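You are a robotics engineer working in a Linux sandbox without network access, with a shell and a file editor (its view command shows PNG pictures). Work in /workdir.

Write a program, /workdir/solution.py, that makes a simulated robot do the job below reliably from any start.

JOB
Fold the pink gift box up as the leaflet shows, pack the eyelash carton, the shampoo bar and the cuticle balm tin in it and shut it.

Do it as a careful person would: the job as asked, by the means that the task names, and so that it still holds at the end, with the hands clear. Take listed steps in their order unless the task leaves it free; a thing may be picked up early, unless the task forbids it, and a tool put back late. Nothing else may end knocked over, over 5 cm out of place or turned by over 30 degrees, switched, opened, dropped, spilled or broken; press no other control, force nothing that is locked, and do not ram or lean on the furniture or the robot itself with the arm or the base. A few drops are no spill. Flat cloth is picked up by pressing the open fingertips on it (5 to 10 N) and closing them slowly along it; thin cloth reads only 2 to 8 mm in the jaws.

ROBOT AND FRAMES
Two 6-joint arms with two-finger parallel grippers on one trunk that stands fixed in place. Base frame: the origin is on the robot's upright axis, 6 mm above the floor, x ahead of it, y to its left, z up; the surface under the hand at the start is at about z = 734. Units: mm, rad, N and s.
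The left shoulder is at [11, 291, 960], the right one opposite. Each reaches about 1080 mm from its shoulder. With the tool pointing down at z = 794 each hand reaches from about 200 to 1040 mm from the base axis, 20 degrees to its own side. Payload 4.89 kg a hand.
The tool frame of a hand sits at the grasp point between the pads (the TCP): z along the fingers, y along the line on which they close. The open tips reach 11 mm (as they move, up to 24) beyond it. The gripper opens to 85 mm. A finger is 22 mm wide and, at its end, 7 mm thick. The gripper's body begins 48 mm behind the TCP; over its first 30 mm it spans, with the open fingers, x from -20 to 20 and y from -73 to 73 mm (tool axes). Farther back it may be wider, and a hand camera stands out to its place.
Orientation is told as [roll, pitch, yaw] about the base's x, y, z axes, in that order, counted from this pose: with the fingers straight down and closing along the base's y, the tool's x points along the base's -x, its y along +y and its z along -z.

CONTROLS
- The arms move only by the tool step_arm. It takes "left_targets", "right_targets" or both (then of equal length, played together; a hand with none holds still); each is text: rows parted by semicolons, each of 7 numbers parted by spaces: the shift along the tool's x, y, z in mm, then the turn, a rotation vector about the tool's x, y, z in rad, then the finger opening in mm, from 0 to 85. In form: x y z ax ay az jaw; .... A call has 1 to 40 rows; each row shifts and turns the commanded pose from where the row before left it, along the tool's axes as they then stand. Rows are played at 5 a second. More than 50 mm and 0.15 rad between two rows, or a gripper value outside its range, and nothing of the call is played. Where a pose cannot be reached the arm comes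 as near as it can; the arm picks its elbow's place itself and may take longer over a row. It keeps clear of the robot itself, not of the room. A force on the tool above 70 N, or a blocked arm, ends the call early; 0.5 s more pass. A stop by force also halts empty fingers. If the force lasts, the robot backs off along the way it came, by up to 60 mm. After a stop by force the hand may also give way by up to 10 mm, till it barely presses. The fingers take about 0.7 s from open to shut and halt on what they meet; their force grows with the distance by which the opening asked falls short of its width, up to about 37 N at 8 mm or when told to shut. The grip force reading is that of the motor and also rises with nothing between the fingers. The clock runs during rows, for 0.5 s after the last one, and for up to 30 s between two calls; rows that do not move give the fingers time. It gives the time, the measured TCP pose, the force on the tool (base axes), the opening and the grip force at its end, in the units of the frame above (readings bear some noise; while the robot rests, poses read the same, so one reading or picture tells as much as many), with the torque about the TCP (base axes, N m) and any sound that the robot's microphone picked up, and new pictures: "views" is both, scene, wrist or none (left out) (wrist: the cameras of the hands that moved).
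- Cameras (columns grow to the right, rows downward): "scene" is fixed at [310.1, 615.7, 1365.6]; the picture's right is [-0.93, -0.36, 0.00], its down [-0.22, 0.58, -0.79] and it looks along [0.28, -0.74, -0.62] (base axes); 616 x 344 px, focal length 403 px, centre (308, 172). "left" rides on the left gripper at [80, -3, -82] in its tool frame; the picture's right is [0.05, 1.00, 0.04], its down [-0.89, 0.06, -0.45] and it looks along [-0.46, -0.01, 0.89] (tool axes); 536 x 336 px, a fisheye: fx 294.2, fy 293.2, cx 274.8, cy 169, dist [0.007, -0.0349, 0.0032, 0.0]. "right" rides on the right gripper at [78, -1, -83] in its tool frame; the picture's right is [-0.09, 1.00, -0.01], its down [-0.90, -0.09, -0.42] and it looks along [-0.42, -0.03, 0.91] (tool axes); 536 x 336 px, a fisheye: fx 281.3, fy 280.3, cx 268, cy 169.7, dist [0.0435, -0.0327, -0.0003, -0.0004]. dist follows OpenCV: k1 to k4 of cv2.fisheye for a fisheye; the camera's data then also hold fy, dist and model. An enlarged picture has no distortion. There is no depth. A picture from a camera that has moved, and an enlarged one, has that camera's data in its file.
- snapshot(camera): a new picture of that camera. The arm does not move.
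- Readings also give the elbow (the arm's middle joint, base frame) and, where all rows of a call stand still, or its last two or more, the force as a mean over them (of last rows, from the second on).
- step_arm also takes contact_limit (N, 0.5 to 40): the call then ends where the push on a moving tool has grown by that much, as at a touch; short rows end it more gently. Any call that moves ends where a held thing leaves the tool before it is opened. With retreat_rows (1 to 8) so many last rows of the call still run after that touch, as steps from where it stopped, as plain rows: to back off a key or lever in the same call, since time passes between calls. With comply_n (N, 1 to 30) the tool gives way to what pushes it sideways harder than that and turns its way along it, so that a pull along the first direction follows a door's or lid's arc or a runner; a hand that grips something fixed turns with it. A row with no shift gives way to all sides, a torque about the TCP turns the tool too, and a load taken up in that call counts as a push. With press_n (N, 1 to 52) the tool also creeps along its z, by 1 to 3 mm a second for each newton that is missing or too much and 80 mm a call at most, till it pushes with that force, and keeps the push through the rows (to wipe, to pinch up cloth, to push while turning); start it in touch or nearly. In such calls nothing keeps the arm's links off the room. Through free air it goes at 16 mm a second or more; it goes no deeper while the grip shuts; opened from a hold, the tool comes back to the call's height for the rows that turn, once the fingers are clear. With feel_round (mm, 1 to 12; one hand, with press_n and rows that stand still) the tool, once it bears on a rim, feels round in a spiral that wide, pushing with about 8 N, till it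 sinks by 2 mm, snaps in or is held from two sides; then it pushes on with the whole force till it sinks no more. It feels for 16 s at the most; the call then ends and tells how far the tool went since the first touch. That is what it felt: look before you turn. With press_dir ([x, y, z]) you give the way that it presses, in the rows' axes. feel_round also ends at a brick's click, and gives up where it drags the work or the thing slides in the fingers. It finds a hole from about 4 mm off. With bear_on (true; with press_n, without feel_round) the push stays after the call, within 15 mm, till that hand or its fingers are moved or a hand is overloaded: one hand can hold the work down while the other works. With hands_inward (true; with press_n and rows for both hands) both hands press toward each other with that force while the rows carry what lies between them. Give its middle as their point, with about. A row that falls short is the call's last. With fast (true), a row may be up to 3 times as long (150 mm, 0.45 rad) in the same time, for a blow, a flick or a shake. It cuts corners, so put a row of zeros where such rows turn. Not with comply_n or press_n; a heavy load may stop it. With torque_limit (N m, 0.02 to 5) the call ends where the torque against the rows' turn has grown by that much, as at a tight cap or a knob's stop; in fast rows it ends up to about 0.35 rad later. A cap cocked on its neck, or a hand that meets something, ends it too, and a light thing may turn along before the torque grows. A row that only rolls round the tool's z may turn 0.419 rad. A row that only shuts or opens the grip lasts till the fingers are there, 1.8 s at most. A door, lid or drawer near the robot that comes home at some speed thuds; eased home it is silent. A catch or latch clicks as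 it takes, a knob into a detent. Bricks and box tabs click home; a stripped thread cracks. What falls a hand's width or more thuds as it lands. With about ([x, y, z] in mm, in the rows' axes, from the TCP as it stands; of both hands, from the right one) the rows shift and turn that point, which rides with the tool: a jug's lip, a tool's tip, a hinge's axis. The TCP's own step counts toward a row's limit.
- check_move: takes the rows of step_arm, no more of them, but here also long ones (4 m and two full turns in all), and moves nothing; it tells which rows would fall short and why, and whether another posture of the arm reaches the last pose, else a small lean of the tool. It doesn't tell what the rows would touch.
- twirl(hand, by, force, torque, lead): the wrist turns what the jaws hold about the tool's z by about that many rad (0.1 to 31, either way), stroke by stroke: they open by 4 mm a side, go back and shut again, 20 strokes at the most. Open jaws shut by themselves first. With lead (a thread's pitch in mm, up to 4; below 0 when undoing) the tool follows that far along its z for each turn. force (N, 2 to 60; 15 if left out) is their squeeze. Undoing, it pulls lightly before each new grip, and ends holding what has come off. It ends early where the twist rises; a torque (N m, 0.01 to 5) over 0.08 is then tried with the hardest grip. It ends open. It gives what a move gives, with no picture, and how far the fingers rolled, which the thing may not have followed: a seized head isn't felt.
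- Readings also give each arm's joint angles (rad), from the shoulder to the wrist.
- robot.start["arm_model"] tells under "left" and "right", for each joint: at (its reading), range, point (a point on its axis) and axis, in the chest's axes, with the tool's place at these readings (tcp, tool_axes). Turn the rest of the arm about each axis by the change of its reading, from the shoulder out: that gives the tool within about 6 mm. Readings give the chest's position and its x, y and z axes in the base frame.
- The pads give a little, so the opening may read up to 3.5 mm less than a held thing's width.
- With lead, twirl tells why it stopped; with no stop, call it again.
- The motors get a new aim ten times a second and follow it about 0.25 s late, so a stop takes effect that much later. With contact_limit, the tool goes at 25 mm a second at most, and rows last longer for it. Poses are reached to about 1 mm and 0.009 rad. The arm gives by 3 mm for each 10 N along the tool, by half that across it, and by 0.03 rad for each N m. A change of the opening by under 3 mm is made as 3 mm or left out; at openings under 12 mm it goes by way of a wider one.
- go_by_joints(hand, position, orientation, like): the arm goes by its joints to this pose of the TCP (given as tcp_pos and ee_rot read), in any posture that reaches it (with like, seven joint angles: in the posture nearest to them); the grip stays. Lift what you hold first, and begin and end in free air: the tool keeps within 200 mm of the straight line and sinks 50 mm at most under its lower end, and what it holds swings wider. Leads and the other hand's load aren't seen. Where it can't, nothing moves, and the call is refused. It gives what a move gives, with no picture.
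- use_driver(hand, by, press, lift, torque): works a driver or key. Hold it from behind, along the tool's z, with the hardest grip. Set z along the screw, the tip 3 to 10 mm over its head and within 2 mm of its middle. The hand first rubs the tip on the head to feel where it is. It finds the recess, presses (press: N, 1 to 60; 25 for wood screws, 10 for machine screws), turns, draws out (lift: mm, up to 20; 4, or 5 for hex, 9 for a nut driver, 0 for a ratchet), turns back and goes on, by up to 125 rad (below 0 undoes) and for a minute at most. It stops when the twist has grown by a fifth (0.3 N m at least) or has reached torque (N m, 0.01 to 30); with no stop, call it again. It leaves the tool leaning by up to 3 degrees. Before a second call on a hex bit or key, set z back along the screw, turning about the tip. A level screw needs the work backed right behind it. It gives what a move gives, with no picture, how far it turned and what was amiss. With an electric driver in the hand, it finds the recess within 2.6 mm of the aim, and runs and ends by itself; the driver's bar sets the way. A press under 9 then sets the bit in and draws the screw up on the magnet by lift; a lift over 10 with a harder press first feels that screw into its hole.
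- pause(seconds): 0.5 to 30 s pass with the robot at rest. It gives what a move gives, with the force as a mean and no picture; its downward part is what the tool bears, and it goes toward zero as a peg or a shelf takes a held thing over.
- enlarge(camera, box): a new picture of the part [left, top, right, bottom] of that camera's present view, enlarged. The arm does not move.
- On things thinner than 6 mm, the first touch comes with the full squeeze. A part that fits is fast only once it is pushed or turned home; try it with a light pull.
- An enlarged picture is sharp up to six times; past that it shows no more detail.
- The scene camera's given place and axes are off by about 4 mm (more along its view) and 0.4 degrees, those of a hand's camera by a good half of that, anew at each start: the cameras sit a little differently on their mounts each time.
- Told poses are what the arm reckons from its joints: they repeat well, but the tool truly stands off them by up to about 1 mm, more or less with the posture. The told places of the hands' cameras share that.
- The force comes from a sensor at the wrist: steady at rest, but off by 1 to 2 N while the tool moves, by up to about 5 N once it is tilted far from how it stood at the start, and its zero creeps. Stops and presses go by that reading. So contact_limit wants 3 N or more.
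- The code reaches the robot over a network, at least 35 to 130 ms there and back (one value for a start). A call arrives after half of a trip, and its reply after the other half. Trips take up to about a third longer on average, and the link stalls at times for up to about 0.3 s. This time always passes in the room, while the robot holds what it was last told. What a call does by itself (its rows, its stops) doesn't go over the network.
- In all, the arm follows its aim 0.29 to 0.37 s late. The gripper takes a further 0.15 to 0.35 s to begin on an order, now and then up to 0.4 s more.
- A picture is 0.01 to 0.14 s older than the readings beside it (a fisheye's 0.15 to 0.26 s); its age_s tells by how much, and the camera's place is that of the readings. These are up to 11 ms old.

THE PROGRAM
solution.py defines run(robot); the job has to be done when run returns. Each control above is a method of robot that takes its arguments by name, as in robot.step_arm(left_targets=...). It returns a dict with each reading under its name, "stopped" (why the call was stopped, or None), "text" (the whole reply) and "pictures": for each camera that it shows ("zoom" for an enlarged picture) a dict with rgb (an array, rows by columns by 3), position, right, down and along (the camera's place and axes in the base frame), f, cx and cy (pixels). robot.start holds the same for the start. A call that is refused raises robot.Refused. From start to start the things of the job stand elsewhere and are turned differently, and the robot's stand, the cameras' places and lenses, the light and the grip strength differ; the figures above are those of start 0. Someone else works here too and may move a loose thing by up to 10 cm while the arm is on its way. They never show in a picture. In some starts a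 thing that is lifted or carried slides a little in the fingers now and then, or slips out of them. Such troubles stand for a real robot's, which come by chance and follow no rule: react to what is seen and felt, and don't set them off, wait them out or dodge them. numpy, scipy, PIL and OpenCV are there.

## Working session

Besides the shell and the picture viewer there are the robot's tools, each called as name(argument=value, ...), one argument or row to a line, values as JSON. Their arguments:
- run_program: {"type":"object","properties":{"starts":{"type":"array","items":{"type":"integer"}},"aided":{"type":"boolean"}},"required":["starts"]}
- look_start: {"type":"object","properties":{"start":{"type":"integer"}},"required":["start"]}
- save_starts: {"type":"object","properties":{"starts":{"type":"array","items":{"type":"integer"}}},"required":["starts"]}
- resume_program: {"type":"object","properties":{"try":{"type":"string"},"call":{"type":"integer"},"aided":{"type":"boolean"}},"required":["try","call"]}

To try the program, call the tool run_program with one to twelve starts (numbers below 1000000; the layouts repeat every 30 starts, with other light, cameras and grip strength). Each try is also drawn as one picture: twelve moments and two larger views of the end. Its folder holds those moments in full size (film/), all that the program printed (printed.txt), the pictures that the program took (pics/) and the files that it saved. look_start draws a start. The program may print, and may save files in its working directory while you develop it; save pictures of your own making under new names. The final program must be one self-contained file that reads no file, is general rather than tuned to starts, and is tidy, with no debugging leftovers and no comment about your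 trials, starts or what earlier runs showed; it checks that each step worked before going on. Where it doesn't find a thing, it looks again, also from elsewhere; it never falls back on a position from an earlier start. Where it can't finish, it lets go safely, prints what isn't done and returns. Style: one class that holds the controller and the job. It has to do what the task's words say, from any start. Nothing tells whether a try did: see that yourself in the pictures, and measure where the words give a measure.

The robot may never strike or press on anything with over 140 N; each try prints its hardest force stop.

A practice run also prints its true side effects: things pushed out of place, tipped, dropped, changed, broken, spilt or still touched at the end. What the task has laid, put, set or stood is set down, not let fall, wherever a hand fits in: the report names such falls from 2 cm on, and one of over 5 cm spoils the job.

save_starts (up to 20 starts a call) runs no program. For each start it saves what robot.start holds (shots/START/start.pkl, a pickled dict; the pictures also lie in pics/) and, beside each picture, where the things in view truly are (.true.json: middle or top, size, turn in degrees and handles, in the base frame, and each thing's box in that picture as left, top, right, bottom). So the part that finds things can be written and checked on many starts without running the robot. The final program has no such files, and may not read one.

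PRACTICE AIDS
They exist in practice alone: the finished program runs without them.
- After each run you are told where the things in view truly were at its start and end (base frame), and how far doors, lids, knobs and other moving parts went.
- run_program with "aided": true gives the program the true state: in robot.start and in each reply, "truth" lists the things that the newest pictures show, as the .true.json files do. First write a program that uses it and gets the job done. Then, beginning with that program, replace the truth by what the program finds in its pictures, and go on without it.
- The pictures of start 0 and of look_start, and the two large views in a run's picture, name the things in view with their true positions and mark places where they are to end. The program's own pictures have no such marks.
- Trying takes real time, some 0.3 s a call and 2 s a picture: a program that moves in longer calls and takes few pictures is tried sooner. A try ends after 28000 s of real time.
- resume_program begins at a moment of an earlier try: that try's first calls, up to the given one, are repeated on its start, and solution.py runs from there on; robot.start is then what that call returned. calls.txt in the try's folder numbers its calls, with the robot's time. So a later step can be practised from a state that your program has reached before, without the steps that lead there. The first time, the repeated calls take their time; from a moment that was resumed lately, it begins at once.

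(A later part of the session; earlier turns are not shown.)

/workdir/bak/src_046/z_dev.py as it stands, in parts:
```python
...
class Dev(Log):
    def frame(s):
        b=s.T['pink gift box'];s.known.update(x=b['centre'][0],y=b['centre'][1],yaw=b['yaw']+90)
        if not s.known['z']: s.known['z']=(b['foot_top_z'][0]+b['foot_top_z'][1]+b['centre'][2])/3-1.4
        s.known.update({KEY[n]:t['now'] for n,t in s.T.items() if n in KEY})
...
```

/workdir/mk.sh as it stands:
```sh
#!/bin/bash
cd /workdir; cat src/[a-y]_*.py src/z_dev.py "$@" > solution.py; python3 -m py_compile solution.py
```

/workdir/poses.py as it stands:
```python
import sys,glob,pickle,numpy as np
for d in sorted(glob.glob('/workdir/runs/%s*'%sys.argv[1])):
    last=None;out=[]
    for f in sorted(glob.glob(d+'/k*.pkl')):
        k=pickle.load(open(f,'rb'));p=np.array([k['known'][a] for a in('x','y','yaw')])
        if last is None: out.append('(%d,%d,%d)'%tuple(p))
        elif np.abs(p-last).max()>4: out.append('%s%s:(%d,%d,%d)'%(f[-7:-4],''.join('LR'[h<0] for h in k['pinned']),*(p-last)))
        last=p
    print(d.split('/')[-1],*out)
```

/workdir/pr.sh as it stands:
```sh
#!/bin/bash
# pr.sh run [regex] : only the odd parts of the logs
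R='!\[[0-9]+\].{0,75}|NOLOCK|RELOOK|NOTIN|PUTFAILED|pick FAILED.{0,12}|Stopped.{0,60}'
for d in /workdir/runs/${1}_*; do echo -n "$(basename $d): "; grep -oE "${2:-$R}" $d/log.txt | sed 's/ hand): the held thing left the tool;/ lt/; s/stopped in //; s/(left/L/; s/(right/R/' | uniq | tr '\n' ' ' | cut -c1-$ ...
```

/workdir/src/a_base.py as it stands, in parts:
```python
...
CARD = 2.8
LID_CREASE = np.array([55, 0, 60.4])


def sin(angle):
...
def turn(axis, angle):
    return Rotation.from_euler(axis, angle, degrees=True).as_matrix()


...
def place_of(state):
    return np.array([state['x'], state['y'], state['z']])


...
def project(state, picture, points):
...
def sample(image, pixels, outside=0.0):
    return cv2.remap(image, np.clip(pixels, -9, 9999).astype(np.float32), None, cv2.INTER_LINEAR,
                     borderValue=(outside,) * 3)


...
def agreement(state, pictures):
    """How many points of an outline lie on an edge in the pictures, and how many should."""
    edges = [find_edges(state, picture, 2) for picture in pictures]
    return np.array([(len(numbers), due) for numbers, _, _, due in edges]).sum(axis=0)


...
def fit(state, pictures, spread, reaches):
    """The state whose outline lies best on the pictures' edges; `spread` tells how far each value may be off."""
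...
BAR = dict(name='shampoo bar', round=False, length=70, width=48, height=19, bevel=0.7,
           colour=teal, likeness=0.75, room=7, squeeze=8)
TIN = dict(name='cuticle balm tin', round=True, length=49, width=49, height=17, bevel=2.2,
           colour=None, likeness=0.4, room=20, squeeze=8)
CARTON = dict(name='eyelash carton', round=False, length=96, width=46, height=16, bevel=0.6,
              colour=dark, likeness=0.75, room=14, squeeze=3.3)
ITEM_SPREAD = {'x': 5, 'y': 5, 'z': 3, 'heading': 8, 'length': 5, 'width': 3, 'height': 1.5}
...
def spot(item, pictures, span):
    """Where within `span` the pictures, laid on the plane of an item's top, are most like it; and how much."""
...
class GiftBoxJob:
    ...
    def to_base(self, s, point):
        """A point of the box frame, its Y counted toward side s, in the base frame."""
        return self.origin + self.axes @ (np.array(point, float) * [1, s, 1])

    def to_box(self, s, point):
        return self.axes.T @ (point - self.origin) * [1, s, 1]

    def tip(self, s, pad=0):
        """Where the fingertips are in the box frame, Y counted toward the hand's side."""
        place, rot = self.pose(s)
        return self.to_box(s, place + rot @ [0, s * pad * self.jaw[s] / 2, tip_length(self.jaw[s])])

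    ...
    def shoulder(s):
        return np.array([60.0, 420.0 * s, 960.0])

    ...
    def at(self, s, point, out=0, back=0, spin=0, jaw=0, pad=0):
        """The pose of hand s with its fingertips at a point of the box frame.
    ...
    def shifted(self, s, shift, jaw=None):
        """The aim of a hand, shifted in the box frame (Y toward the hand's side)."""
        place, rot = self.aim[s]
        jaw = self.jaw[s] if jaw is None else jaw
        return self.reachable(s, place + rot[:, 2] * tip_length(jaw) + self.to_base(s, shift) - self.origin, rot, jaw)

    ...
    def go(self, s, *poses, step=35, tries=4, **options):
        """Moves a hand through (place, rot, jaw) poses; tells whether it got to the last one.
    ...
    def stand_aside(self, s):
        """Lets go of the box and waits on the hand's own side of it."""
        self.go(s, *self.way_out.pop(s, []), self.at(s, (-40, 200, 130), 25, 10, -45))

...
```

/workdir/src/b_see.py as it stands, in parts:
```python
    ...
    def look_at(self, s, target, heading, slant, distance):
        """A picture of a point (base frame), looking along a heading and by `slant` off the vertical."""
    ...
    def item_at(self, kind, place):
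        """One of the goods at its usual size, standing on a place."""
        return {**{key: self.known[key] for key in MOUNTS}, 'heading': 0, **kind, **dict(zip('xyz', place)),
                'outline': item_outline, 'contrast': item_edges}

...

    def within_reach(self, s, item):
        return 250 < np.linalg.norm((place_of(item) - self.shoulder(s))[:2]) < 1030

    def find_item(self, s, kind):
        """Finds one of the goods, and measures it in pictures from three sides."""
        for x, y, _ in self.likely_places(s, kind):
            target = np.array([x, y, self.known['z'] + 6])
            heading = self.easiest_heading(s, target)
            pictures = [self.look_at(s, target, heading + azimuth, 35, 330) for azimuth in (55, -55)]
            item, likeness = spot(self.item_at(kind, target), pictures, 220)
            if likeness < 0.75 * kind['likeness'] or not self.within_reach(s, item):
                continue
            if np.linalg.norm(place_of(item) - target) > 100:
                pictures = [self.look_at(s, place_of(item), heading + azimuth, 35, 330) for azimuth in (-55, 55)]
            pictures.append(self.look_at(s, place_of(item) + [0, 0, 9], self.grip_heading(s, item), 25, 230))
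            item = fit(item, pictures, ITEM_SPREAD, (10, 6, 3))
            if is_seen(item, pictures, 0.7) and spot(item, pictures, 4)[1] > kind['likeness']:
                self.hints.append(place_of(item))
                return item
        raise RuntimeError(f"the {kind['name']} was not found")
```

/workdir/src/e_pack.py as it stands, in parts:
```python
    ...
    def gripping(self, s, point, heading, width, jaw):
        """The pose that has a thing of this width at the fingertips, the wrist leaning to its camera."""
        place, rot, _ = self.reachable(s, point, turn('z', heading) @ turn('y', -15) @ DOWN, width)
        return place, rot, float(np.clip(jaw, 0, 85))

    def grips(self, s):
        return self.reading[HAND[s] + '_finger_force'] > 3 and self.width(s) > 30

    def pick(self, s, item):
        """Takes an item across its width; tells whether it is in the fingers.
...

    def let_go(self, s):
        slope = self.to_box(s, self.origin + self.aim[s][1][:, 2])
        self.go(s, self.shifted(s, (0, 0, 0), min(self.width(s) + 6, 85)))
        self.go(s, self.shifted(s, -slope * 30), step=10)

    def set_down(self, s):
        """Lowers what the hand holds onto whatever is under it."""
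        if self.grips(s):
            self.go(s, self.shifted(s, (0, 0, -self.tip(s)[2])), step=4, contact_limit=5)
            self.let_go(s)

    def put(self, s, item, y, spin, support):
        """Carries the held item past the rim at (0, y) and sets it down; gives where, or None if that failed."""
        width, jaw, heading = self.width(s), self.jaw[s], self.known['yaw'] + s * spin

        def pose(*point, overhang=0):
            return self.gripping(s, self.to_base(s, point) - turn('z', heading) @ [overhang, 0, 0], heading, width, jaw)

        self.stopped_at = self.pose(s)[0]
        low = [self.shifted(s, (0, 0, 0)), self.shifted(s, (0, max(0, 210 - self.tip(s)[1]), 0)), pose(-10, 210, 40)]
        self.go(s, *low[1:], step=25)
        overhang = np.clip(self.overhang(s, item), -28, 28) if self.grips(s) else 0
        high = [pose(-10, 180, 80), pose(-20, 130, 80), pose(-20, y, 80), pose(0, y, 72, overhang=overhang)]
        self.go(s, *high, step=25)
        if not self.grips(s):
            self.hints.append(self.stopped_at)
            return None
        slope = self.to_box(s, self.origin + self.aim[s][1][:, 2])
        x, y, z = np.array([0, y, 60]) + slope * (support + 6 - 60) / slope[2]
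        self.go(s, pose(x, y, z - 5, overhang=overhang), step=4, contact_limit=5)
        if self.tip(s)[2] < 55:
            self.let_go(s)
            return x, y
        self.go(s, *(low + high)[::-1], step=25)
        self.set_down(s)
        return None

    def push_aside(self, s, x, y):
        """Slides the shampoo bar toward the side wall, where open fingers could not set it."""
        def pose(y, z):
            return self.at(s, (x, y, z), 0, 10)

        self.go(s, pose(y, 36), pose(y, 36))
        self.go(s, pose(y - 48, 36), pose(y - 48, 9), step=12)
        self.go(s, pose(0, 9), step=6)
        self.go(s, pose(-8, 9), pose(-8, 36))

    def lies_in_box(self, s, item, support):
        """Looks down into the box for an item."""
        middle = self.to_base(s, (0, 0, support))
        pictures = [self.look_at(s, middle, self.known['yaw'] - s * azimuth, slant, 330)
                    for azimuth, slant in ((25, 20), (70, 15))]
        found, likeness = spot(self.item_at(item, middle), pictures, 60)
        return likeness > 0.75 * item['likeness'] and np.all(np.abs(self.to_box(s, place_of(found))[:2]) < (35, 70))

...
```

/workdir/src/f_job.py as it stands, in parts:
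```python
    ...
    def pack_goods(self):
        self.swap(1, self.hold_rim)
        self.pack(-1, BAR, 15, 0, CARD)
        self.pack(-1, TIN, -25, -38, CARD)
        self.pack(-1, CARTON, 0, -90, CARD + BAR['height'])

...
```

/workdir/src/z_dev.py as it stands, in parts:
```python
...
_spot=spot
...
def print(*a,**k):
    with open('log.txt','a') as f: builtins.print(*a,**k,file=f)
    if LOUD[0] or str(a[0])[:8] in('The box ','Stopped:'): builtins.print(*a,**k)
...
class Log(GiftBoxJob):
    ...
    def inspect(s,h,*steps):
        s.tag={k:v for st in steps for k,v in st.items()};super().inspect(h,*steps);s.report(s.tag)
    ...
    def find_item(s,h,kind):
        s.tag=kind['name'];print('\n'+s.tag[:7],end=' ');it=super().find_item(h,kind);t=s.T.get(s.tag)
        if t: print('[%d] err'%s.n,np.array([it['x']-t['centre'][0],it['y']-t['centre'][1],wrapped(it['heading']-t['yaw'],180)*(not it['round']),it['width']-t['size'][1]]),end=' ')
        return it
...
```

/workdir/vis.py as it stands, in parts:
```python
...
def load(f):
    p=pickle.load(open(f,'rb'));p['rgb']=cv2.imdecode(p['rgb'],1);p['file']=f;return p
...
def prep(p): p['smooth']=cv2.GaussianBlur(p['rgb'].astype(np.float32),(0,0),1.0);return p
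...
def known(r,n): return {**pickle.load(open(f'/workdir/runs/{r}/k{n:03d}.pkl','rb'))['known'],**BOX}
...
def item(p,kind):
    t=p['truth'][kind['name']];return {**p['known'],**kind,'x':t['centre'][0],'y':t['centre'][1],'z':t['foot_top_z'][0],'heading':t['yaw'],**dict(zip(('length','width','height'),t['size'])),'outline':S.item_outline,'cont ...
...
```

```bash
cd /workdir && cat > e14.py <<'E'
from vis import *
import glob,collections
R=collections.defaultdict(list)
for d in sorted(glob.glob('runs/047*')+glob.glob('runs/05[0-3]*')):
    fs=sorted(glob.glob(d+'/v*.pkl'));G=collections.defaultdict(list)
    for f in fs:
        tag=pickle.load(open(f,'rb'))['tag']
        if isinstance(tag,str) and tag[:3]=='in ': G[tag[3:]].append(f)
    for j,k0 in enumerate((S.BAR,S.TIN,S.CARTON)):
        P=[prep(load(f)) for f in G[k0['name']][:2]]
        if not P: continue
        for i,(k,sup) in enumerate(((S.BAR,2.8),(S.TIN,2.8),(S.CARTON,21.8))):
            if i not in(j,j+1): continue
            kn=P[0]['known'];it={**item(P[0],k),'x':kn['x'],'y':kn['y'],'z':kn['z']+sup}
            f,l=S._spot(it,P,60);g=S.fit(f,P,{'x':4,'y':4,'z':2,'heading':6},(8,4));h,du=S.agreement(g,P)
            there=np.hypot(*(np.array(P[0]['truth'][k['name']]['centre'][:2])-[kn['x'],kn['y']]))<80
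            R[k['name'],bool(there)].append((round(l,2),round(h/du,2)))
for k,v in sorted(R.items()):
    v=np.array(v);print(k,len(v),'score',np.sort(v[:,0])[[0,1,-2,-1] if len(v)>1 else 0].tolist(),'edges',np.sort(v[:,1])[[0,1,-2,-1] if len(v)>1 else 0].tolist())
E
python3 e14.py; cut -c1-150 runs/053_start5024/heads.txt | tail -12
```

```text
('cuticle balm tin', False) 22 score [0.28, 0.31, 0.42, 0.47] edges [0.36, 0.37, 0.68, 0.69]
('cuticle balm tin', True) 22 score [0.67, 0.7, 0.77, 0.77] edges [0.76, 0.79, 1.0, 1.0]
('eyelash carton', False) 22 score [0.59, 0.67, 0.99, 1.02] edges [0.22, 0.38, 0.8, 0.8]
('eyelash carton', True) 22 score [0.86, 0.92, 1.47, 1.53] edges [0.41, 0.74, 1.0, 1.0]
('shampoo bar', False) 1 score 0.68 edges 0.45
('shampoo bar', True) 21 score [1.69, 1.72, 1.93, 1.93] edges [1.0, 1.0, 1.0, 1.0]
2 right_wrist_torque: [0.04, -0.08, -0.09]
2 right_gripper_width: 0.0
2 right_finger_force: 21.4
2 right_joint angles: [0.454, 0.862, 0.0, 1.086, 2.07, 1.121, -0.864]
2 right_elbow: [347.0, -272.1, 1237.1]
2 right joints allow a turn about the tool's z of: [3.84, -2.094]
2 chest position: [-0.5, -0.3, 959.9]
2 chest axes: [[1.0, 0.0, 0.0005], [0.0, 1.0, 0.0004], [-0.0005, -0.0004, 1.0]]
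4 left_mean force: [-4.91, -2.02, 24.72]
4 right_mean force: [0.77, -0.72, -0.17]
22 stopped in row 12 (right hand): the force on the tool changed by as much as was asked; the commanded pose now lies on the row's line, as far along 
23 left joints allow a turn about the tool's z of: [1.571, -4.363]
```

```bash
cd /workdir && python3 - <<'E'
t=open('e14.py').read()
t=t.replace("g=S.fit(f,P,{'x':4,'y':4,'z':2,'heading':6},(8,4));h,du=S.agreement(g,P)","""du=1
            line=np.linspace(-.4,.4,9);top=np.dstack(np.meshgrid(line*f['length'],line*f['width'],f['height']))@S.turn('z',f['heading']).T+S.place_of(f)
            C=np.array([S.sample(p['smooth'],S.project(f,p,top)) for p in P]).reshape(2,-1,3)
            h=float(np.median(np.ptp(C,axis=2)/(C.mean(2)+25)))""").replace("if i not in(j,j+1)","if i not in(j,j+1) or i<2")
exec(t)
E
```

```text
('eyelash carton', False) 22 score [0.59, 0.67, 0.99, 1.02] edges [0.3, 0.3, 0.46, 0.46]
('eyelash carton', True) 22 score [0.86, 0.92, 1.47, 1.53] edges [0.07, 0.07, 0.24, 0.26]
```

```bash
cd /workdir && python3 - <<'E'
t=open('e14.py').read()
t=t.replace("g=S.fit(f,P,{'x':4,'y':4,'z':2,'heading':6},(8,4));h,du=S.agreement(g,P)","""du=1
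            line=np.linspace(-.4,.4,9);top=np.dstack(np.meshgrid(line*f['length'],line*f['width'],f['height']))@S.turn('z',f['heading']).T+S.place_of(f)
            C=np.array([S.sample(p['smooth'],S.project(f,p,top)) for p in P]).reshape(2,-1,3)
            h=float(np.percentile(np.ptp(C,axis=2),70));l=float(np.percentile(C.max(2).min(0),70))""").replace("if i not in(j,j+1)","if i not in(j,j+1) or i<2")
exec(t)
E
```

```text
('eyelash carton', False) 22 score [66.37, 81.31, 139.84, 155.28] edges [25.41, 26.99, 68.66, 72.93]
('eyelash carton', True) 22 score [22.78, 23.25, 51.42, 58.44] edges [4.44, 5.59, 15.03, 19.08]
```

```bash
cd /workdir && python3 - <<'E'
p='src/e_pack.py';t=open(p).read()
a=t.index('    def put(')
t=t[:a]+'''    def put(self, s, item, y, spin, support):
        """Carries the held item past the rim at (0, y) and sets it down; tells whether that worked.

        An item that catches on the rim is taken back to where it lay.
        """
        width, jaw, heading = self.width(s), self.jaw[s], self.known['yaw'] + s * spin

        def pose(*point, overhang=0):
            return self.gripping(s, self.to_base(s, point) - turn('z', heading) @ [overhang, 0, 0], heading, width, jaw)

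        self.stopped_at = self.pose(s)[0]
        low = [self.shifted(s, (0, 0, 0)), self.shifted(s, (0, max(0, 210 - self.tip(s)[1]), 0)), pose(-10, 210, 40)]
        self.go(s, *low[1:], step=25)
        overhang = np.clip(self.overhang(s, item), -28, 28)
        high = [pose(-10, 180, 80), pose(-20, 130, 80), pose(-20, y, 80), pose(0, y, 72, overhang=overhang)]
        self.go(s, *high, step=25)
        if not self.grips(s):
            self.hints.append(self.stopped_at)
            self.go(s, *high[::-1])
            return False
        slope = self.slope(s)
        foot = np.array([0, y, 60]) + slope * (support + 6 - 60) / slope[2]
        self.go(s, pose(*foot - [0, 0, 5], overhang=overhang), step=4, contact_limit=5)
        if self.tip(s)[2] > 55:
            self.go(s, *(low + high)[::-1], step=25)
            self.set_down(s)
            return False
        self.let_go(s)
        self.go(s, *(self.shifted(s, shift) for shift in OUT_OF_THE_BOX))
        return True

    def seen_in_box(self, s, item, support):
        """Looks down into the box; gives the item as it lies there, or None."""
        middle = self.to_base(s, (0, 0, support))
        pictures = [self.look_at(s, middle, self.known['yaw'] - s * azimuth, slant, 330)
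                    for azimuth, slant in ((25, 20), (70, 15))]
        found, likeness = spot(self.item_at(item, middle), pictures, 60)
        return found if likeness > item['likeness_in_box'] else None

    def pack(self, s, kind, y, spin, support):
        """Brings one of the goods into the box. One that was lost on the way is sought on the table first."""
        carried = None
        for _ in range(5):
            self.stand_aside(s)
            item = self.find_item(s, kind)
            if item and not self.pick(s, item):
                continue
            carried = item or carried
            if item and not self.put(s, item, y, spin, support):
                continue
            packed = carried and self.seen_in_box(s, carried, support)
            if packed:
                self.inspect(s)
                return packed
        raise RuntimeError(f"the {kind['name']} did not get into the box")

    def push_aside(self, s, bar):
        """Slides the shampoo bar toward the side wall, where open fingers could not set it."""
        def pose(y, z, shift=(0, 0, 0)):
            return self.at(s, np.add((np.clip(x, -20, 20), y, z), shift), 0, 10)

        for _ in range(3):
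            x, y, _ = np.maximum(self.to_box(s, place_of(bar)), (-np.inf, 5, 0))
            way_out = [pose(-8, 36, shift) for shift in [(0, 0, 0), *OUT_OF_THE_BOX]]
            self.go(s, *way_out[::-1])
            self.go(s, pose(y - 48, 36), pose(y - 48, 9), step=12)
            self.go(s, pose(0, 9), step=6)
            self.go(s, pose(-8, 9), *way_out)
            bar = self.seen_in_box(s, bar, CARD) or bar
            if self.to_box(s, place_of(bar))[1] > 25:
                return
        raise RuntimeError('the shampoo bar left no room for the tin')
'''
t=t.replace('''    def let_go(self, s):
        slope = self.to_box(s, self.origin + self.aim[s][1][:, 2])
''','''    def slope(self, s):
        """The direction of the fingers in the box frame."""
        return self.to_box(s, self.origin + self.aim[s][1][:, 2])

    def let_go(self, s):
''').replace("-slope * 30","-30 * self.slope(s)")
t=t.replace('''            return self.at(s, np.add((np.clip(x, -20, 20), y, z), shift), 0, 10)''','''            return self.at(s, np.add((x, y, z), shift), 0, 10)''').replace("np.maximum(self.to_box(s, place_of(bar)), (-np.inf, 5, 0))","np.clip(self.to_box(s, place_of(bar)), (-20, 5, 0), 20)")
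open(p,'w').write(t)

p='src/a_base.py';t=open(p).read()
t=t.replace("LID_CREASE = np.array([55, 0, 60.4])\n","LID_CREASE = np.array([55, 0, 60.4])\nOUT_OF_THE_BOX = [(-10, 0, 50), (-40, 0, 70), (-50, 40, 130)]\n")
t=t.replace("colour=teal, likeness=0.75,","colour=teal, likeness=0.9, likeness_in_box=1.0,").replace("likeness=0.4,","likeness=0.4, likeness_in_box=0.48,").replace("colour=dark, likeness=0.75,","colour=dark, likeness=0.75, likeness_in_box=0.6,")
open(p,'w').write(t)

p='src/b_see.py';t=open(p).read()
t=t.replace('''        raise RuntimeError(f"the {kind['name']} was not found")\n''','''        return None\n''')
t=t.replace('''    def within_reach(self, s, item):
        return 250 < np.linalg.norm((place_of(item) - self.shoulder(s))[:2]) < 1030
''','''    def within_reach(self, s, item):
        """Whether the hand could take an item from where it seems to lie."""
        in_box = np.all(np.abs(self.to_box(s, place_of(item))[:2]) < (60, 100))
        return not in_box and 250 < np.linalg.norm((place_of(item) - self.shoulder(s))[:2]) < 1030
''').replace('"""Finds one of the goods, and measures it in pictures from three sides."""','"""One of the goods, as measured in pictures from three sides, or None."""')
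open(p,'w').write(t)

p='src/f_job.py';t=open(p).read()
t=t.replace("        self.pack(-1, BAR, 15, 0, CARD)\n","        self.push_aside(-1, self.pack(-1, BAR, 15, 0, CARD))\n")
open(p,'w').write(t)
p='src/z_dev.py';t=open(p).read()
t=t.replace("lies_in_box","seen_in_box").replace("        if t: print('[%d] err'","        if not it: print('NOTFOUND',end=' ')\n        elif t: print('[%d] err'")
open(p,'w').write(t)
E
sed -i 's/NOTIN|/NOTIN|NOTFOUND|/' pr.sh
./mk.sh t_full.py
```

```text
(no output)
```

run_program(
  starts=[1000,5024,6013,7028,8014,9007],
  aided=true,
)

```text
start 1000: the program ran to its end; ended at 967 s after 523 calls; force stops 0; side effects: none; picture: runs/054_start1000/film.png
truly, at the start (base frame, mm): pink gift box middle [668.0, 1.0, 742.0], turned -84.0 degrees; eyelash carton middle [547.0, -307.0, 754.0], turned -86.0 degrees; pink gift box inside top [672.0, 2.0, 743.0], turned -84.0 degrees; shampoo bar middle [642.0, -318.0, 756.0], turned -88.0 degrees; cuticle balm tin middle [708.0, -327.0, 756.0], turned 59.0 degrees; pink gift box left front ear middle [575.0, 106.0, 742.0], turned to -0.0 degrees (shut 90.0, open 0.0); pink gift box front wall middle [585.0, -7.0, 742.0], turned to 0.0 degrees (shut 90.0, open 0.0); pink gift box left outer wall middle [656.0, 124.0, 742.0], turned to -0.0 degrees (shut 90.0, open 0.0); pink gift box left wall top middle [653.0, 156.0, 742.0], turned to 0.0 degrees (shut 90.0, open 0.0); pink gift box left inner wall middle [650.0, 189.0, 742.0], turned to 0.0 degrees (shut 90.0, open 0.0); pink gift box left back ear middle [739.0, 122.0, 742.0], turned to 0.0 degrees (shut 90.0, open 0.0); pink gift box right front ear middle [597.0, -120.0, 742.0], turned to -0.0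 degrees (shut 90.0, open 0.0); pink gift box back wall middle [751.0, 9.0, 742.0], turned to -0.0 degrees (shut 90.0, open 0.0); gift goods board middle [640.0, -314.0, 744.0], turned 95.0 degrees; pink gift box right outer wall middle [680.0, -121.0, 742.0], turned to -0.0 degrees (shut 90.0, open 0.0); pink gift box left lid wing middle [823.0, 120.0, 742.0], turned to 0.0 degrees (shut 90.0, open 0.0)
truly, at the end (base frame, mm): pink gift box middle [684.0, 6.0, 742.0], turned -86.0 degrees; eyelash carton middle [682.0, 26.0, 769.0], turned -86.0 degrees; pink gift box inside top [688.0, 6.0, 743.0], turned -86.0 degrees; shampoo bar middle [702.0, -27.0, 753.0], turned -177.0 degrees; cuticle balm tin middle [690.0, 42.0, 752.0], turned 98.0 degrees; pink gift box right wall top middle [691.0, -84.0, 801.0], turned to 85.7 degrees (shut 90.0, open 0.0); pink gift box left wall top middle [677.0, 96.0, 801.0], turned to 93.2 degrees (shut 90.0, open 0.0); pink gift box right front ear middle [660.0, -87.0, 770.0], turned to 89.5 degrees (shut 90.0, open 0.0); pink gift box right outer wall middle [691.0, -88.0, 772.0], turned to 89.5 degrees (shut 90.0, open 0.0); pink gift box left front ear middle [647.0, 93.0, 770.0], turned to 89.5 degrees (shut 90.0, open 0.0); pink gift box left outer wall middle [677.0, 99.0, 772.0], turned to 89.5 degrees (shut 90.0, open 0.0); pink gift box right inner wall middle [690.0, -81.0, 772.0], turned to 93.6 degrees (shut 90.0, open 0.0); pink gift box right lid wing middle [691.0, -75.0, 777.0], turned to 93.9 degrees (shut 90.0, open 0.0); pink gift box left inner wall middle [678.0, 92.0, 772.0], turned to 86.1 degrees (shut 90.0, open 0.0); pink gift box left lid wing middle [679.0, 87.0, 777.0], turned to 91.5 degrees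 (shut 90.0, open 0.0); gift goods board middle [640.0, -314.0, 744.0], turned 95.0 degrees
truly, parts that move: pink gift box left front ear turns from 90 (shut) to 0 (open) degrees: -0 at the start, -42.8 to 151.6 on the way, 89.5 at the end; pink gift box front wall turns from 90 (shut) to 0 (open) degrees: 0 at the start, 0 to 150.5 on the way, 89.3 at the end; pink gift box left outer wall turns from 90 (shut) to 0 (open) degrees: -0 at the start, -0 to 90.6 on the way, 89.5 at the end; pink gift box left wall top turns from 90 (shut) to 0 (open) degrees: 0 at the start, -0.4 to 94 on the way, 93.2 at the end; pink gift box left inner wall turns from 90 (shut) to 0 (open) degrees: 0 at the start, 0 to 108.4 on the way, 86.1 at the end; pink gift box left back ear turns from 90 (shut) to 0 (open) degrees: 0 at the start, -24.2 to 148.4 on the way, 89.5 at the end; pink gift box right front ear turns from 90 (shut) to 0 (open) degrees: -0 at the start, -42.8 to 155.1 on the way, 89.5 at the end; pink gift box back wall turns from 90 (shut) to 0 (open) degrees: -0 at the start, -0 to 145.1 on the way, 91 at the end
The box is folded, packed and shut.

start 5024: the program ran to its end; ended at 951 s after 516 calls; force stops 0; side effects: none; picture: runs/054_start5024/film.png
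truly, at the start (base frame, mm): pink gift box middle [594.0, 345.0, 738.0], turned -51.0 degrees; eyelash carton middle [746.0, -60.0, 751.0], turned 71.0 degrees; pink gift box inside top [597.0, 347.0, 740.0], turned -51.0 degrees; shampoo bar middle [685.0, -33.0, 752.0], turned -120.0 degrees; cuticle balm tin middle [606.0, 23.0, 752.0], turned 156.0 degrees; pink gift box left front ear middle [458.0, 382.0, 738.0], turned to -0.0 degrees (shut 90.0, open 0.0); pink gift box left outer wall middle [516.0, 440.0, 738.0], turned to -0.0 degrees (shut 90.0, open 0.0); pink gift box left wall top middle [496.0, 466.0, 738.0], turned to 0.0 degrees (shut 90.0, open 0.0); pink gift box front wall middle [529.0, 292.0, 738.0], turned to 0.0 degrees (shut 90.0, open 0.0); pink gift box left inner wall middle [476.0, 491.0, 738.0], turned to 0.0 degrees (shut 90.0, open 0.0); pink gift box left back ear middle [586.0, 485.0, 738.0], turned to 0.0 degrees (shut 90.0, open 0.0); pink gift box back wall middle [659.0, 397.0, 738.0], turned to -0.0 degrees (shut 90.0, open 0.0); pink gift box right front ear middle [601.0, 205.0, 738.0], turned to -0.0 degrees (shut 90.0, open 0.0); pink gift box right outer wall middle [671.0, 249.0, 738.0], turned to -0.0 degrees (shut 90.0, open 0.0); pink gift box left lid wing middle [658.0, 529.0, 738.0], turned to 0.0 degrees (shut 90.0, open 0.0); gift goods board middle [693.0, -14.0, 740.0], turned -118.0 degrees
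truly, at the end (base frame, mm): pink gift box middle [605.0, 353.0, 738.0], turned -56.0 degrees; eyelash carton middle [603.0, 360.0, 765.0], turned 124.0 degrees; pink gift box inside top [608.0, 355.0, 740.0], turned -56.0 degrees; shampoo bar middle [637.0, 331.0, 749.0], turned -147.0 degrees; cuticle balm tin middle [594.0, 381.0, 749.0], turned -171.0 degrees; pink gift box left wall top middle [554.0, 427.0, 797.0], turned to 94.1 degrees (shut 90.0, open 0.0); pink gift box right wall top middle [656.0, 278.0, 797.0], turned to 93.1 degrees (shut 90.0, open 0.0); pink gift box left front ear middle [529.0, 410.0, 767.0], turned to 89.5 degrees (shut 90.0, open 0.0); pink gift box left outer wall middle [552.0, 430.0, 768.0], turned to 89.6 degrees (shut 90.0, open 0.0); pink gift box right front ear middle [631.0, 261.0, 767.0], turned to 89.5 degrees (shut 90.0, open 0.0); pink gift box right outer wall middle [658.0, 275.0, 768.0], turned to 89.5 degrees (shut 90.0, open 0.0); pink gift box left inner wall middle [556.0, 424.0, 768.0], turned to 85.2 degrees (shut 90.0, open 0.0); pink gift box left lid wing middle [560.0, 420.0, 773.0], turned to 92.6 degrees (shut 90.0, open 0.0); pink gift box right lid wing middle [652.0, 286.0, 773.0], turned to 90.5 degrees (shut 90.0, open 0.0); pink gift box right inner wall middle [654.0, 281.0, 768.0], turned to 86.2 degrees (shut 90.0, open 0.0); pink gift box left back ear middle [579.0, 444.0, 766.0], turned to 89.5 degrees (shut 90.0, open 0.0)
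truly, parts that move: pink gift box left front ear turns from 90 (shut) to 0 (open) degrees: -0 at the start, -42.3 to 153.4 on the way, 89.5 at the end; pink gift box left outer wall turns from 90 (shut) to 0 (open) degrees: -0 at the start, -0 to 90.8 on the way, 89.6 at the end; pink gift box left wall top turns from 90 (shut) to 0 (open) degrees: 0 at the start, -0.2 to 94.7 on the way, 94.1 at the end; pink gift box front wall turns from 90 (shut) to 0 (open) degrees: 0 at the start, 0 to 150.4 on the way, 89.3 at the end; pink gift box left inner wall turns from 90 (shut) to 0 (open) degrees: 0 at the start, 0 to 107.8 on the way, 85.2 at the end; pink gift box left back ear turns from 90 (shut) to 0 (open) degrees: 0 at the start, -27.9 to 149.8 on the way, 89.5 at the end; pink gift box back wall turns from 90 (shut) to 0 (open) degrees: -0 at the start, -0 to 146.9 on the way, 91.1 at the end; pink gift box right front ear turns from 90 (shut) to 0 (open) degrees: -0 at the start, -42.3 to 150.5 on the way, 89.5 at the end
The box is folded, packed and shut.

start 6013: the program ran to its end; ended at 1008 s after 535 calls; force stops 0; side effects: none; picture: runs/054_start6013/film.png
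truly, at the start (base frame, mm): pink gift box middle [414.0, 444.0, 737.0], turned -111.0 degrees; eyelash carton middle [671.0, -71.0, 751.0], turned 4.0 degrees; pink gift box inside top [417.0, 443.0, 739.0], turned -111.0 degrees; shampoo bar middle [653.0, 6.0, 752.0], turned -80.0 degrees; cuticle balm tin middle [657.0, 106.0, 752.0], turned 27.0 degrees; pink gift box back wall middle [492.0, 414.0, 737.0], turned to -0.0 degrees (shut 90.0, open 0.0); pink gift box left outer wall middle [458.0, 559.0, 737.0], turned to -0.0 degrees (shut 90.0, open 0.0); gift goods board middle [668.0, 15.0, 739.0], turned -174.0 degrees; pink gift box left back ear middle [531.0, 521.0, 737.0], turned to 0.0 degrees (shut 90.0, open 0.0); pink gift box front wall middle [336.0, 474.0, 737.0], turned to 0.0 degrees (shut 90.0, open 0.0); pink gift box left wall top middle [470.0, 589.0, 737.0], turned to 0.0 degrees (shut 90.0, open 0.0); pink gift box left front ear middle [378.0, 580.0, 737.0], turned to -0.0 degrees (shut 90.0, open 0.0); pink gift box left inner wall middle [481.0, 620.0, 737.0], turned to 0.0 degrees (shut 90.0, open 0.0); pink gift box lid middle [568.0, 385.0, 737.0], turned to -0.0 degrees (shut 90.0, open 0.0); pink gift box left lid wing middle [606.0, 481.0, 737.0], turned to 0.0 degrees (shut 90.0, open 0.0); pink gift box right outer wall middle [370.0, 329.0, 737.0], turned to -0.0 degrees (shut 90.0, open 0.0)
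truly, at the end (base frame, mm): pink gift box middle [530.0, 425.0, 737.0], turned -110.0 degrees; eyelash carton middle [532.0, 429.0, 766.0], turned 70.0 degrees; pink gift box inside top [533.0, 423.0, 739.0], turned -110.0 degrees; shampoo bar middle [527.0, 385.0, 748.0], turned 162.0 degrees; cuticle balm tin middle [549.0, 455.0, 748.0], turned 7.0 degrees; pink gift box right wall top middle [499.0, 340.0, 796.0], turned to 92.7 degrees (shut 90.0, open 0.0); pink gift box left wall top middle [561.0, 509.0, 796.0], turned to 93.6 degrees (shut 90.0, open 0.0); pink gift box right front ear middle [470.0, 351.0, 766.0], turned to 89.5 degrees (shut 90.0, open 0.0); pink gift box left front ear middle [532.0, 520.0, 766.0], turned to 89.5 degrees (shut 90.0, open 0.0); pink gift box right outer wall middle [497.0, 337.0, 767.0], turned to 89.5 degrees (shut 90.0, open 0.0); pink gift box left outer wall middle [562.0, 512.0, 767.0], turned to 89.5 degrees (shut 90.0, open 0.0); pink gift box right lid wing middle [502.0, 347.0, 773.0], turned to 89.8 degrees (shut 90.0, open 0.0); pink gift box right inner wall middle [500.0, 343.0, 767.0], turned to 86.6 degrees (shut 90.0, open 0.0); pink gift box left inner wall middle [559.0, 506.0, 767.0], turned to 85.7 degrees (shut 90.0, open 0.0); pink gift box left lid wing middle [558.0, 500.0, 773.0], turned to 92.7 degrees (shut 90.0, open 0.0); pink gift box right back ear middle [527.0, 330.0, 765.0], turned to 89.5 degrees (shut 90.0, open 0.0)
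truly, parts that move: pink gift box back wall turns from 90 (shut) to 0 (open) degrees: -0 at the start, -0 to 144.9 on the way, 91 at the end; pink gift box left outer wall turns from 90 (shut) to 0 (open) degrees: -0 at the start, -0 to 90.4 on the way, 89.5 at the end; pink gift box left back ear turns from 90 (shut) to 0 (open) degrees: 0 at the start, -23.6 to 149.3 on the way, 89.5 at the end; pink gift box front wall turns from 90 (shut) to 0 (open) degrees: 0 at the start, 0 to 144 on the way, 89.3 at the end; pink gift box left wall top turns from 90 (shut) to 0 (open) degrees: 0 at the start, -0.2 to 95.1 on the way, 93.6 at the end; pink gift box left front ear turns from 90 (shut) to 0 (open) degrees: -0 at the start, -21.1 to 150.5 on the way, 89.5 at the end; pink gift box left inner wall turns from 90 (shut) to 0 (open) degrees: 0 at the start, 0 to 109.1 on the way, 85.7 at the end; pink gift box lid turns from 90 (shut) to 0 (open) degrees: -0 at the start, -49.7 to 91.5 on the way, 91.4 at the end
The box is folded, packed and shut.

start 7028: the program ran to its end; ended at 918 s after 501 calls; force stops 0; side effects: none; picture: runs/054_start7028/film.png
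truly, at the start (base frame, mm): pink gift box middle [690.0, -198.0, 745.0], turned -108.0 degrees; eyelash carton middle [737.0, -479.0, 758.0], turned -34.0 degrees; pink gift box inside top [694.0, -200.0, 747.0], turned -108.0 degrees; shampoo bar middle [697.0, -533.0, 760.0], turned 142.0 degrees; cuticle balm tin middle [655.0, -589.0, 759.0], turned -106.0 degrees; pink gift box front wall middle [611.0, -173.0, 745.0], turned to 0.0 degrees (shut 90.0, open 0.0); pink gift box left front ear middle [647.0, -65.0, 745.0], turned to -0.0 degrees (shut 90.0, open 0.0); pink gift box right front ear middle [577.0, -281.0, 745.0], turned to -0.0 degrees (shut 90.0, open 0.0); pink gift box right inner wall middle [632.0, -377.0, 745.0], turned to 0.0 degrees (shut 90.0, open 0.0); pink gift box right wall top middle [642.0, -347.0, 745.0], turned to 0.0 degrees (shut 90.0, open 0.0); pink gift box left outer wall middle [728.0, -81.0, 745.0], turned to -0.0 degrees (shut 90.0, open 0.0); pink gift box left wall top middle [738.0, -50.0, 745.0], turned to 0.0 degrees (shut 90.0, open 0.0); pink gift box right outer wall middle [652.0, -315.0, 745.0], turned to -0.0 degrees (shut 90.0, open 0.0); pink gift box left inner wall middle [748.0, -19.0, 745.0], turned to 0.0 degrees (shut 90.0, open 0.0); gift goods board middle [707.0, -538.0, 747.0], turned -33.0 degrees
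truly, at the end (base frame, mm): pink gift box middle [700.0, -202.0, 745.0], turned -106.0 degrees; eyelash carton middle [704.0, -193.0, 774.0], turned 74.0 degrees; pink gift box inside top [704.0, -203.0, 747.0], turned -106.0 degrees; shampoo bar middle [702.0, -243.0, 757.0], turned 164.0 degrees; cuticle balm tin middle [718.0, -173.0, 756.0], turned -69.0 degrees; pink gift box left wall top middle [724.0, -115.0, 804.0], turned to 94.1 degrees (shut 90.0, open 0.0); pink gift box right wall top middle [676.0, -289.0, 804.0], turned to 94.1 degrees (shut 90.0, open 0.0); pink gift box right front ear middle [647.0, -280.0, 774.0], turned to 89.5 degrees (shut 90.0, open 0.0); pink gift box left front ear middle [695.0, -107.0, 774.0], turned to 89.5 degrees (shut 90.0, open 0.0); pink gift box left outer wall middle [725.0, -112.0, 775.0], turned to 89.6 degrees (shut 90.0, open 0.0); pink gift box right outer wall middle [675.0, -292.0, 775.0], turned to 89.6 degrees (shut 90.0, open 0.0); pink gift box left lid wing middle [723.0, -124.0, 781.0], turned to 91.2 degrees (shut 90.0, open 0.0); pink gift box left inner wall middle [723.0, -119.0, 775.0], turned to 85.2 degrees (shut 90.0, open 0.0); pink gift box right inner wall middle [677.0, -285.0, 775.0], turned to 85.2 degrees (shut 90.0, open 0.0); pink gift box right lid wing middle [679.0, -280.0, 781.0], turned to 92.3 degrees (shut 90.0, open 0.0); pink gift box left back ear middle [753.0, -123.0, 773.0], turned to 89.5 degrees (shut 90.0, open 0.0)
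truly, parts that move: pink gift box front wall turns from 90 (shut) to 0 (open) degrees: 0 at the start, 0 to 150.1 on the way, 89.3 at the end; pink gift box left front ear turns from 90 (shut) to 0 (open) degrees: -0 at the start, -41 to 152.5 on the way, 89.5 at the end; pink gift box right front ear turns from 90 (shut) to 0 (open) degrees: -0 at the start, -41 to 153.4 on the way, 89.5 at the end; pink gift box right inner wall turns from 90 (shut) to 0 (open) degrees: 0 at the start, 0 to 108.1 on the way, 85.2 at the end; pink gift box right wall top turns from 90 (shut) to 0 (open) degrees: 0 at the start, -0.3 to 94.9 on the way, 94.1 at the end; pink gift box left outer wall turns from 90 (shut) to 0 (open) degrees: -0 at the start, -0 to 90.5 on the way, 89.6 at the end; pink gift box left wall top turns from 90 (shut) to 0 (open) degrees: 0 at the start, -0.5 to 98.4 on the way, 94.1 at the end; pink gift box right outer wall turns from 90 (shut) to 0 (open) degrees: -0 at the start, -0 to 90.8 on the way, 89.6 at the end
The box is folded, packed and shut.

start 8014: the program ran to its end; ended at 958 s after 520 calls; force stops 0; side effects: none; picture: runs/054_start8014/film.png
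truly, at the start (base frame, mm): pink gift box middle [673.0, 232.0, 734.0], turned -59.0 degrees; eyelash carton middle [827.0, -125.0, 746.0], turned 161.0 degrees; pink gift box inside top [676.0, 234.0, 736.0], turned -59.0 degrees; shampoo bar middle [799.0, -195.0, 748.0], turned -139.0 degrees; cuticle balm tin middle [794.0, -270.0, 747.0], turned -64.0 degrees; pink gift box left outer wall middle [610.0, 337.0, 734.0], turned to -0.0 degrees (shut 90.0, open 0.0); pink gift box left front ear middle [544.0, 287.0, 734.0], turned to -0.0 degrees (shut 90.0, open 0.0); pink gift box front wall middle [602.0, 189.0, 734.0], turned to 0.0 degrees (shut 90.0, open 0.0); pink gift box left wall top middle [593.0, 366.0, 734.0], turned to 0.0 degrees (shut 90.0, open 0.0); pink gift box left back ear middle [685.0, 372.0, 734.0], turned to 0.0 degrees (shut 90.0, open 0.0); pink gift box back wall middle [745.0, 275.0, 734.0], turned to -0.0 degrees (shut 90.0, open 0.0); pink gift box left inner wall middle [576.0, 393.0, 734.0], turned to 0.0 degrees (shut 90.0, open 0.0); pink gift box right front ear middle [661.0, 92.0, 734.0], turned to -0.0 degrees (shut 90.0, open 0.0); pink gift box right outer wall middle [736.0, 126.0, 734.0], turned to -0.0 degrees (shut 90.0, open 0.0); pink gift box left lid wing middle [762.0, 406.0, 734.0], turned to 0.0 degrees (shut 90.0, open 0.0); pink gift box lid middle [815.0, 317.0, 734.0], turned to -0.0 degrees (shut 90.0, open 0.0)
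truly, at the end (base frame, mm): pink gift box middle [687.0, 239.0, 734.0], turned -63.0 degrees; eyelash carton middle [695.0, 222.0, 763.0], turned -64.0 degrees; pink gift box inside top [691.0, 240.0, 736.0], turned -63.0 degrees; shampoo bar middle [715.0, 213.0, 746.0], turned -154.0 degrees; cuticle balm tin middle [683.0, 275.0, 744.0], turned -14.0 degrees; pink gift box left wall top middle [647.0, 319.0, 793.0], turned to 93.0 degrees (shut 90.0, open 0.0); pink gift box right wall top middle [727.0, 158.0, 793.0], turned to 94.2 degrees (shut 90.0, open 0.0); pink gift box left front ear middle [619.0, 306.0, 763.0], turned to 89.5 degrees (shut 90.0, open 0.0); pink gift box right front ear middle [700.0, 144.0, 763.0], turned to 89.5 degrees (shut 90.0, open 0.0); pink gift box left outer wall middle [645.0, 322.0, 764.0], turned to 89.5 degrees (shut 90.0, open 0.0); pink gift box right outer wall middle [729.0, 155.0, 764.0], turned to 89.6 degrees (shut 90.0, open 0.0); pink gift box left inner wall middle [648.0, 316.0, 764.0], turned to 86.3 degrees (shut 90.0, open 0.0); pink gift box left lid wing middle [652.0, 312.0, 769.0], turned to 92.4 degrees (shut 90.0, open 0.0); pink gift box right inner wall middle [726.0, 161.0, 764.0], turned to 85.1 degrees (shut 90.0, open 0.0); pink gift box right lid wing middle [724.0, 167.0, 769.0], turned to 92.4 degrees (shut 90.0, open 0.0); pink gift box left back ear middle [673.0, 333.0, 762.0], turned to 89.5 degrees (shut 90.0, open 0.0)
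truly, parts that move: pink gift box left outer wall turns from 90 (shut) to 0 (open) degrees: -0 at the start, -0 to 90.7 on the way, 89.5 at the end; pink gift box left front ear turns from 90 (shut) to 0 (open) degrees: -0 at the start, -38.7 to 153.8 on the way, 89.5 at the end; pink gift box front wall turns from 90 (shut) to 0 (open) degrees: 0 at the start, 0 to 149.5 on the way, 89.4 at the end; pink gift box left wall top turns from 90 (shut) to 0 (open) degrees: 0 at the start, -0.1 to 94.9 on the way, 93 at the end; pink gift box left back ear turns from 90 (shut) to 0 (open) degrees: 0 at the start, -27.9 to 149.2 on the way, 89.5 at the end; pink gift box back wall turns from 90 (shut) to 0 (open) degrees: -0 at the start, -0 to 146.8 on the way, 91 at the end; pink gift box left inner wall turns from 90 (shut) to 0 (open) degrees: 0 at the start, 0 to 108 on the way, 86.3 at the end; pink gift box right front ear turns from 90 (shut) to 0 (open) degrees: -0 at the start, -38.7 to 150.7 on the way, 89.5 at the end
The box is folded, packed and shut.

start 9007: the program ran to its end; ended at 951 s after 501 calls; force stops 0; side effects: none; picture: runs/054_start9007/film.png
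truly, at the start (base frame, mm): pink gift box middle [696.0, -41.0, 745.0], turned -68.0 degrees; eyelash carton middle [650.0, -320.0, 757.0], turned 119.0 degrees; pink gift box inside top [700.0, -40.0, 746.0], turned -68.0 degrees; shampoo bar middle [625.0, -402.0, 759.0], turned 121.0 degrees; cuticle balm tin middle [592.0, -471.0, 757.0], turned 121.0 degrees; pink gift box left wall top middle [637.0, 103.0, 745.0], turned to 0.0 degrees (shut 90.0, open 0.0); pink gift box left outer wall middle [650.0, 73.0, 745.0], turned to -0.0 degrees (shut 90.0, open 0.0); pink gift box left inner wall middle [625.0, 133.0, 745.0], turned to 0.0 degrees (shut 90.0, open 0.0); pink gift box left front ear middle [577.0, 33.0, 745.0], turned to -0.0 degrees (shut 90.0, open 0.0); pink gift box left back ear middle [729.0, 95.0, 745.0], turned to 0.0 degrees (shut 90.0, open 0.0); pink gift box front wall middle [619.0, -72.0, 745.0], turned to 0.0 degrees (shut 90.0, open 0.0); pink gift box back wall middle [773.0, -10.0, 745.0], turned to -0.0 degrees (shut 90.0, open 0.0); pink gift box left lid wing middle [811.0, 117.0, 745.0], turned to 0.0 degrees (shut 90.0, open 0.0); pink gift box lid middle [849.0, 21.0, 745.0], turned to -0.0 degrees (shut 90.0, open 0.0); pink gift box right front ear middle [662.0, -177.0, 745.0], turned to -0.0 degrees (shut 90.0, open 0.0); pink gift box right outer wall middle [742.0, -155.0, 745.0], turned to -0.0 degrees (shut 90.0, open 0.0)
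truly, at the end (base frame, mm): pink gift box middle [709.0, -36.0, 745.0], turned -68.0 degrees; eyelash carton middle [704.0, -21.0, 773.0], turned -68.0 degrees; pink gift box inside top [713.0, -35.0, 746.0], turned -68.0 degrees; shampoo bar middle [734.0, -63.0, 757.0], turned -159.0 degrees; cuticle balm tin middle [706.0, -1.0, 755.0], turned -174.0 degrees; pink gift box left wall top middle [675.0, 47.0, 804.0], turned to 93.6 degrees (shut 90.0, open 0.0); pink gift box right wall top middle [744.0, -120.0, 804.0], turned to 93.6 degrees (shut 90.0, open 0.0); pink gift box left front ear middle [647.0, 35.0, 773.0], turned to 89.5 degrees (shut 90.0, open 0.0); pink gift box right front ear middle [716.0, -131.0, 773.0], turned to 89.5 degrees (shut 90.0, open 0.0); pink gift box left outer wall middle [674.0, 50.0, 775.0], turned to 89.5 degrees (shut 90.0, open 0.0); pink gift box right outer wall middle [745.0, -123.0, 775.0], turned to 89.5 degrees (shut 90.0, open 0.0); pink gift box left inner wall middle [676.0, 43.0, 775.0], turned to 85.7 degrees (shut 90.0, open 0.0); pink gift box left lid wing middle [679.0, 39.0, 780.0], turned to 92.2 degrees (shut 90.0, open 0.0); pink gift box right inner wall middle [742.0, -116.0, 775.0], turned to 85.7 degrees (shut 90.0, open 0.0); pink gift box right lid wing middle [741.0, -111.0, 780.0], turned to 92.4 degrees (shut 90.0, open 0.0); pink gift box left back ear middle [702.0, 58.0, 773.0], turned to 89.5 degrees (shut 90.0, open 0.0)
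truly, parts that move: pink gift box left wall top turns from 90 (shut) to 0 (open) degrees: 0 at the start, -0.3 to 96.2 on the way, 93.6 at the end; pink gift box left outer wall turns from 90 (shut) to 0 (open) degrees: -0 at the start, -0 to 90.8 on the way, 89.5 at the end; pink gift box left inner wall turns from 90 (shut) to 0 (open) degrees: 0 at the start, 0 to 110.3 on the way, 85.7 at the end; pink gift box left front ear turns from 90 (shut) to 0 (open) degrees: -0 at the start, -46.3 to 152.1 on the way, 89.5 at the end; pink gift box left back ear turns from 90 (shut) to 0 (open) degrees: 0 at the start, -25.4 to 149.9 on the way, 89.5 at the end; pink gift box front wall turns from 90 (shut) to 0 (open) degrees: 0 at the start, 0 to 151.4 on the way, 89.3 at the end; pink gift box back wall turns from 90 (shut) to 0 (open) degrees: -0 at the start, -0 to 145.6 on the way, 91 at the end; pink gift box left lid wing turns from 90 (shut) to 0 (open) degrees: 0 at the start, -1 to 156.1 on the way, 92.2 at the end
The box is folded, packed and shut.
```

```bash
cd /workdir; cp -r src bak/src_054; ./pr.sh 054; python3 poses.py 054; ./pr.sh 054 'spot(280|36|60)=[0-9.]+|over[-0-9]+ /[-0-9]+' | sed 's/spot//g'; cat runs/054*/heads.txt | grep -viE '^[0-9]+ (left_|right_|chest|clock|left joints|right joints)' | cut -d' ' -f2- | sed -E 's/[-0-9.]+//g' | cut -c1-110 | sort | uniq -c; head -12 runs/054_start6013/log.txt; grep -hE "rwt" runs/054_start1000/log.txt
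```

```text
054_start1000: ![166] row 11 L lt  ![404] row 3 R lt  pick FAILED w-8.3 f0.0  ![508] row 5 L lt  
054_start5024: ![178] row 10 L lt  ![501] row 4 L lt  
054_start6013: ![20] right hand (row 14: meet the other arm; short by 10.0 mm and  ![55] right hand (row 11: meet the other arm; short by 12.0 mm and  ![59] right hand (row 2: meet the other arm; short by 5.0 mm and 0.0 ![60] the left upper arm leant on something, up to 10 N ![61] the left upper arm leant on something, up to 10 N ![63] the left upper arm leant on something, up to 11 N ![290] row 4 R lt  ![520] row 5 L lt  
054_start7028: ![180] row 11 R lt  ![247] row 11 L lt  ![486] row 5 R lt  
054_start8014: ![241] row 11 R lt  
054_start9007: ![231] row 11 R lt  
054_start1000 (667,1,5)
054_start5024 (593,342,38)
054_start6013 (413,443,-21) 080R:(98,-37,2) 239L:(7,17,0)
054_start7028 (689,-198,-18)
054_start8014 (672,231,30)
054_start9007 (695,-41,21)
054_start1000: 280=1.08 280=1.57 36=1.06 over-8 /-2 60=1.77 60=1.90 36=0.39 over1 /1 60=0.67 36=0.81 over-12 /-1 60=0.96 
054_start5024: 280=1.45 280=1.46 36=0.87 over0 /1 60=1.79 60=1.84 36=0.49 over3 /-0 60=0.70 36=0.52 over1 /1 60=1.13 
054_start6013: 280=1.36 280=1.51 36=1.06 over0 /-1 60=1.89 60=1.87 36=0.49 over4 /-0 60=0.69 36=0.98 over4 /1 60=0.96 
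054_start7028: 280=1.23 280=1.56 36=1.14 over0 /1 60=1.81 60=1.80 36=0.44 over3 /0 60=0.69 36=0.96 over-2 /-1 60=1.14 
054_start8014: 280=1.42 280=1.54 36=1.08 over-2 /-0 60=1.83 60=1.87 36=0.39 over3 /1 60=0.72 36=0.52 over25 /0 60=1.26 
054_start9007: 280=1.45 280=1.43 36=0.88 over0 /1 60=1.76 60=1.89 36=0.53 over0 /1 60=0.70 36=0.57 over-8 /1 60=1.01 
      6 heard: click, click
      1 right hand out of reach, approached as far as the arm can: row  (row : the arm would meet the other arm; short
      4 stopped in row  (left hand): the force on the tool changed by as much as was asked; the commanded pose now lie
      2 stopped in row  (right hand): the force on the tool changed by as much as was asked; the commanded pose now li
      1 stops so far: 
      1 the left upper arm leant on something, up to  N

  ![20] right hand (row 14: meet the other arm; short by 10.0 mm and 
[21]  z 0.1
[32]  [53] bw=85/85 l=11/12 lbe/-10 rbe/-10

  ![55] right hand (row 11: meet the other arm; short by 12.0 mm and 

  ![59] right hand (row 2: meet the other arm; short by 5.0 mm and 0.0

  ![60] the left upper arm leant on something, up to 10 N

  ![61] the left upper arm leant on something, up to 10 N
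[229] row=50/89 rwt=48/53 riw=28/23 rfe/88
[250] row=90/90 rwt=91/83 riw=90/96
[264] fw/89 lbe/90 riw/94 rwt/86 [280] rlw=93/94
```

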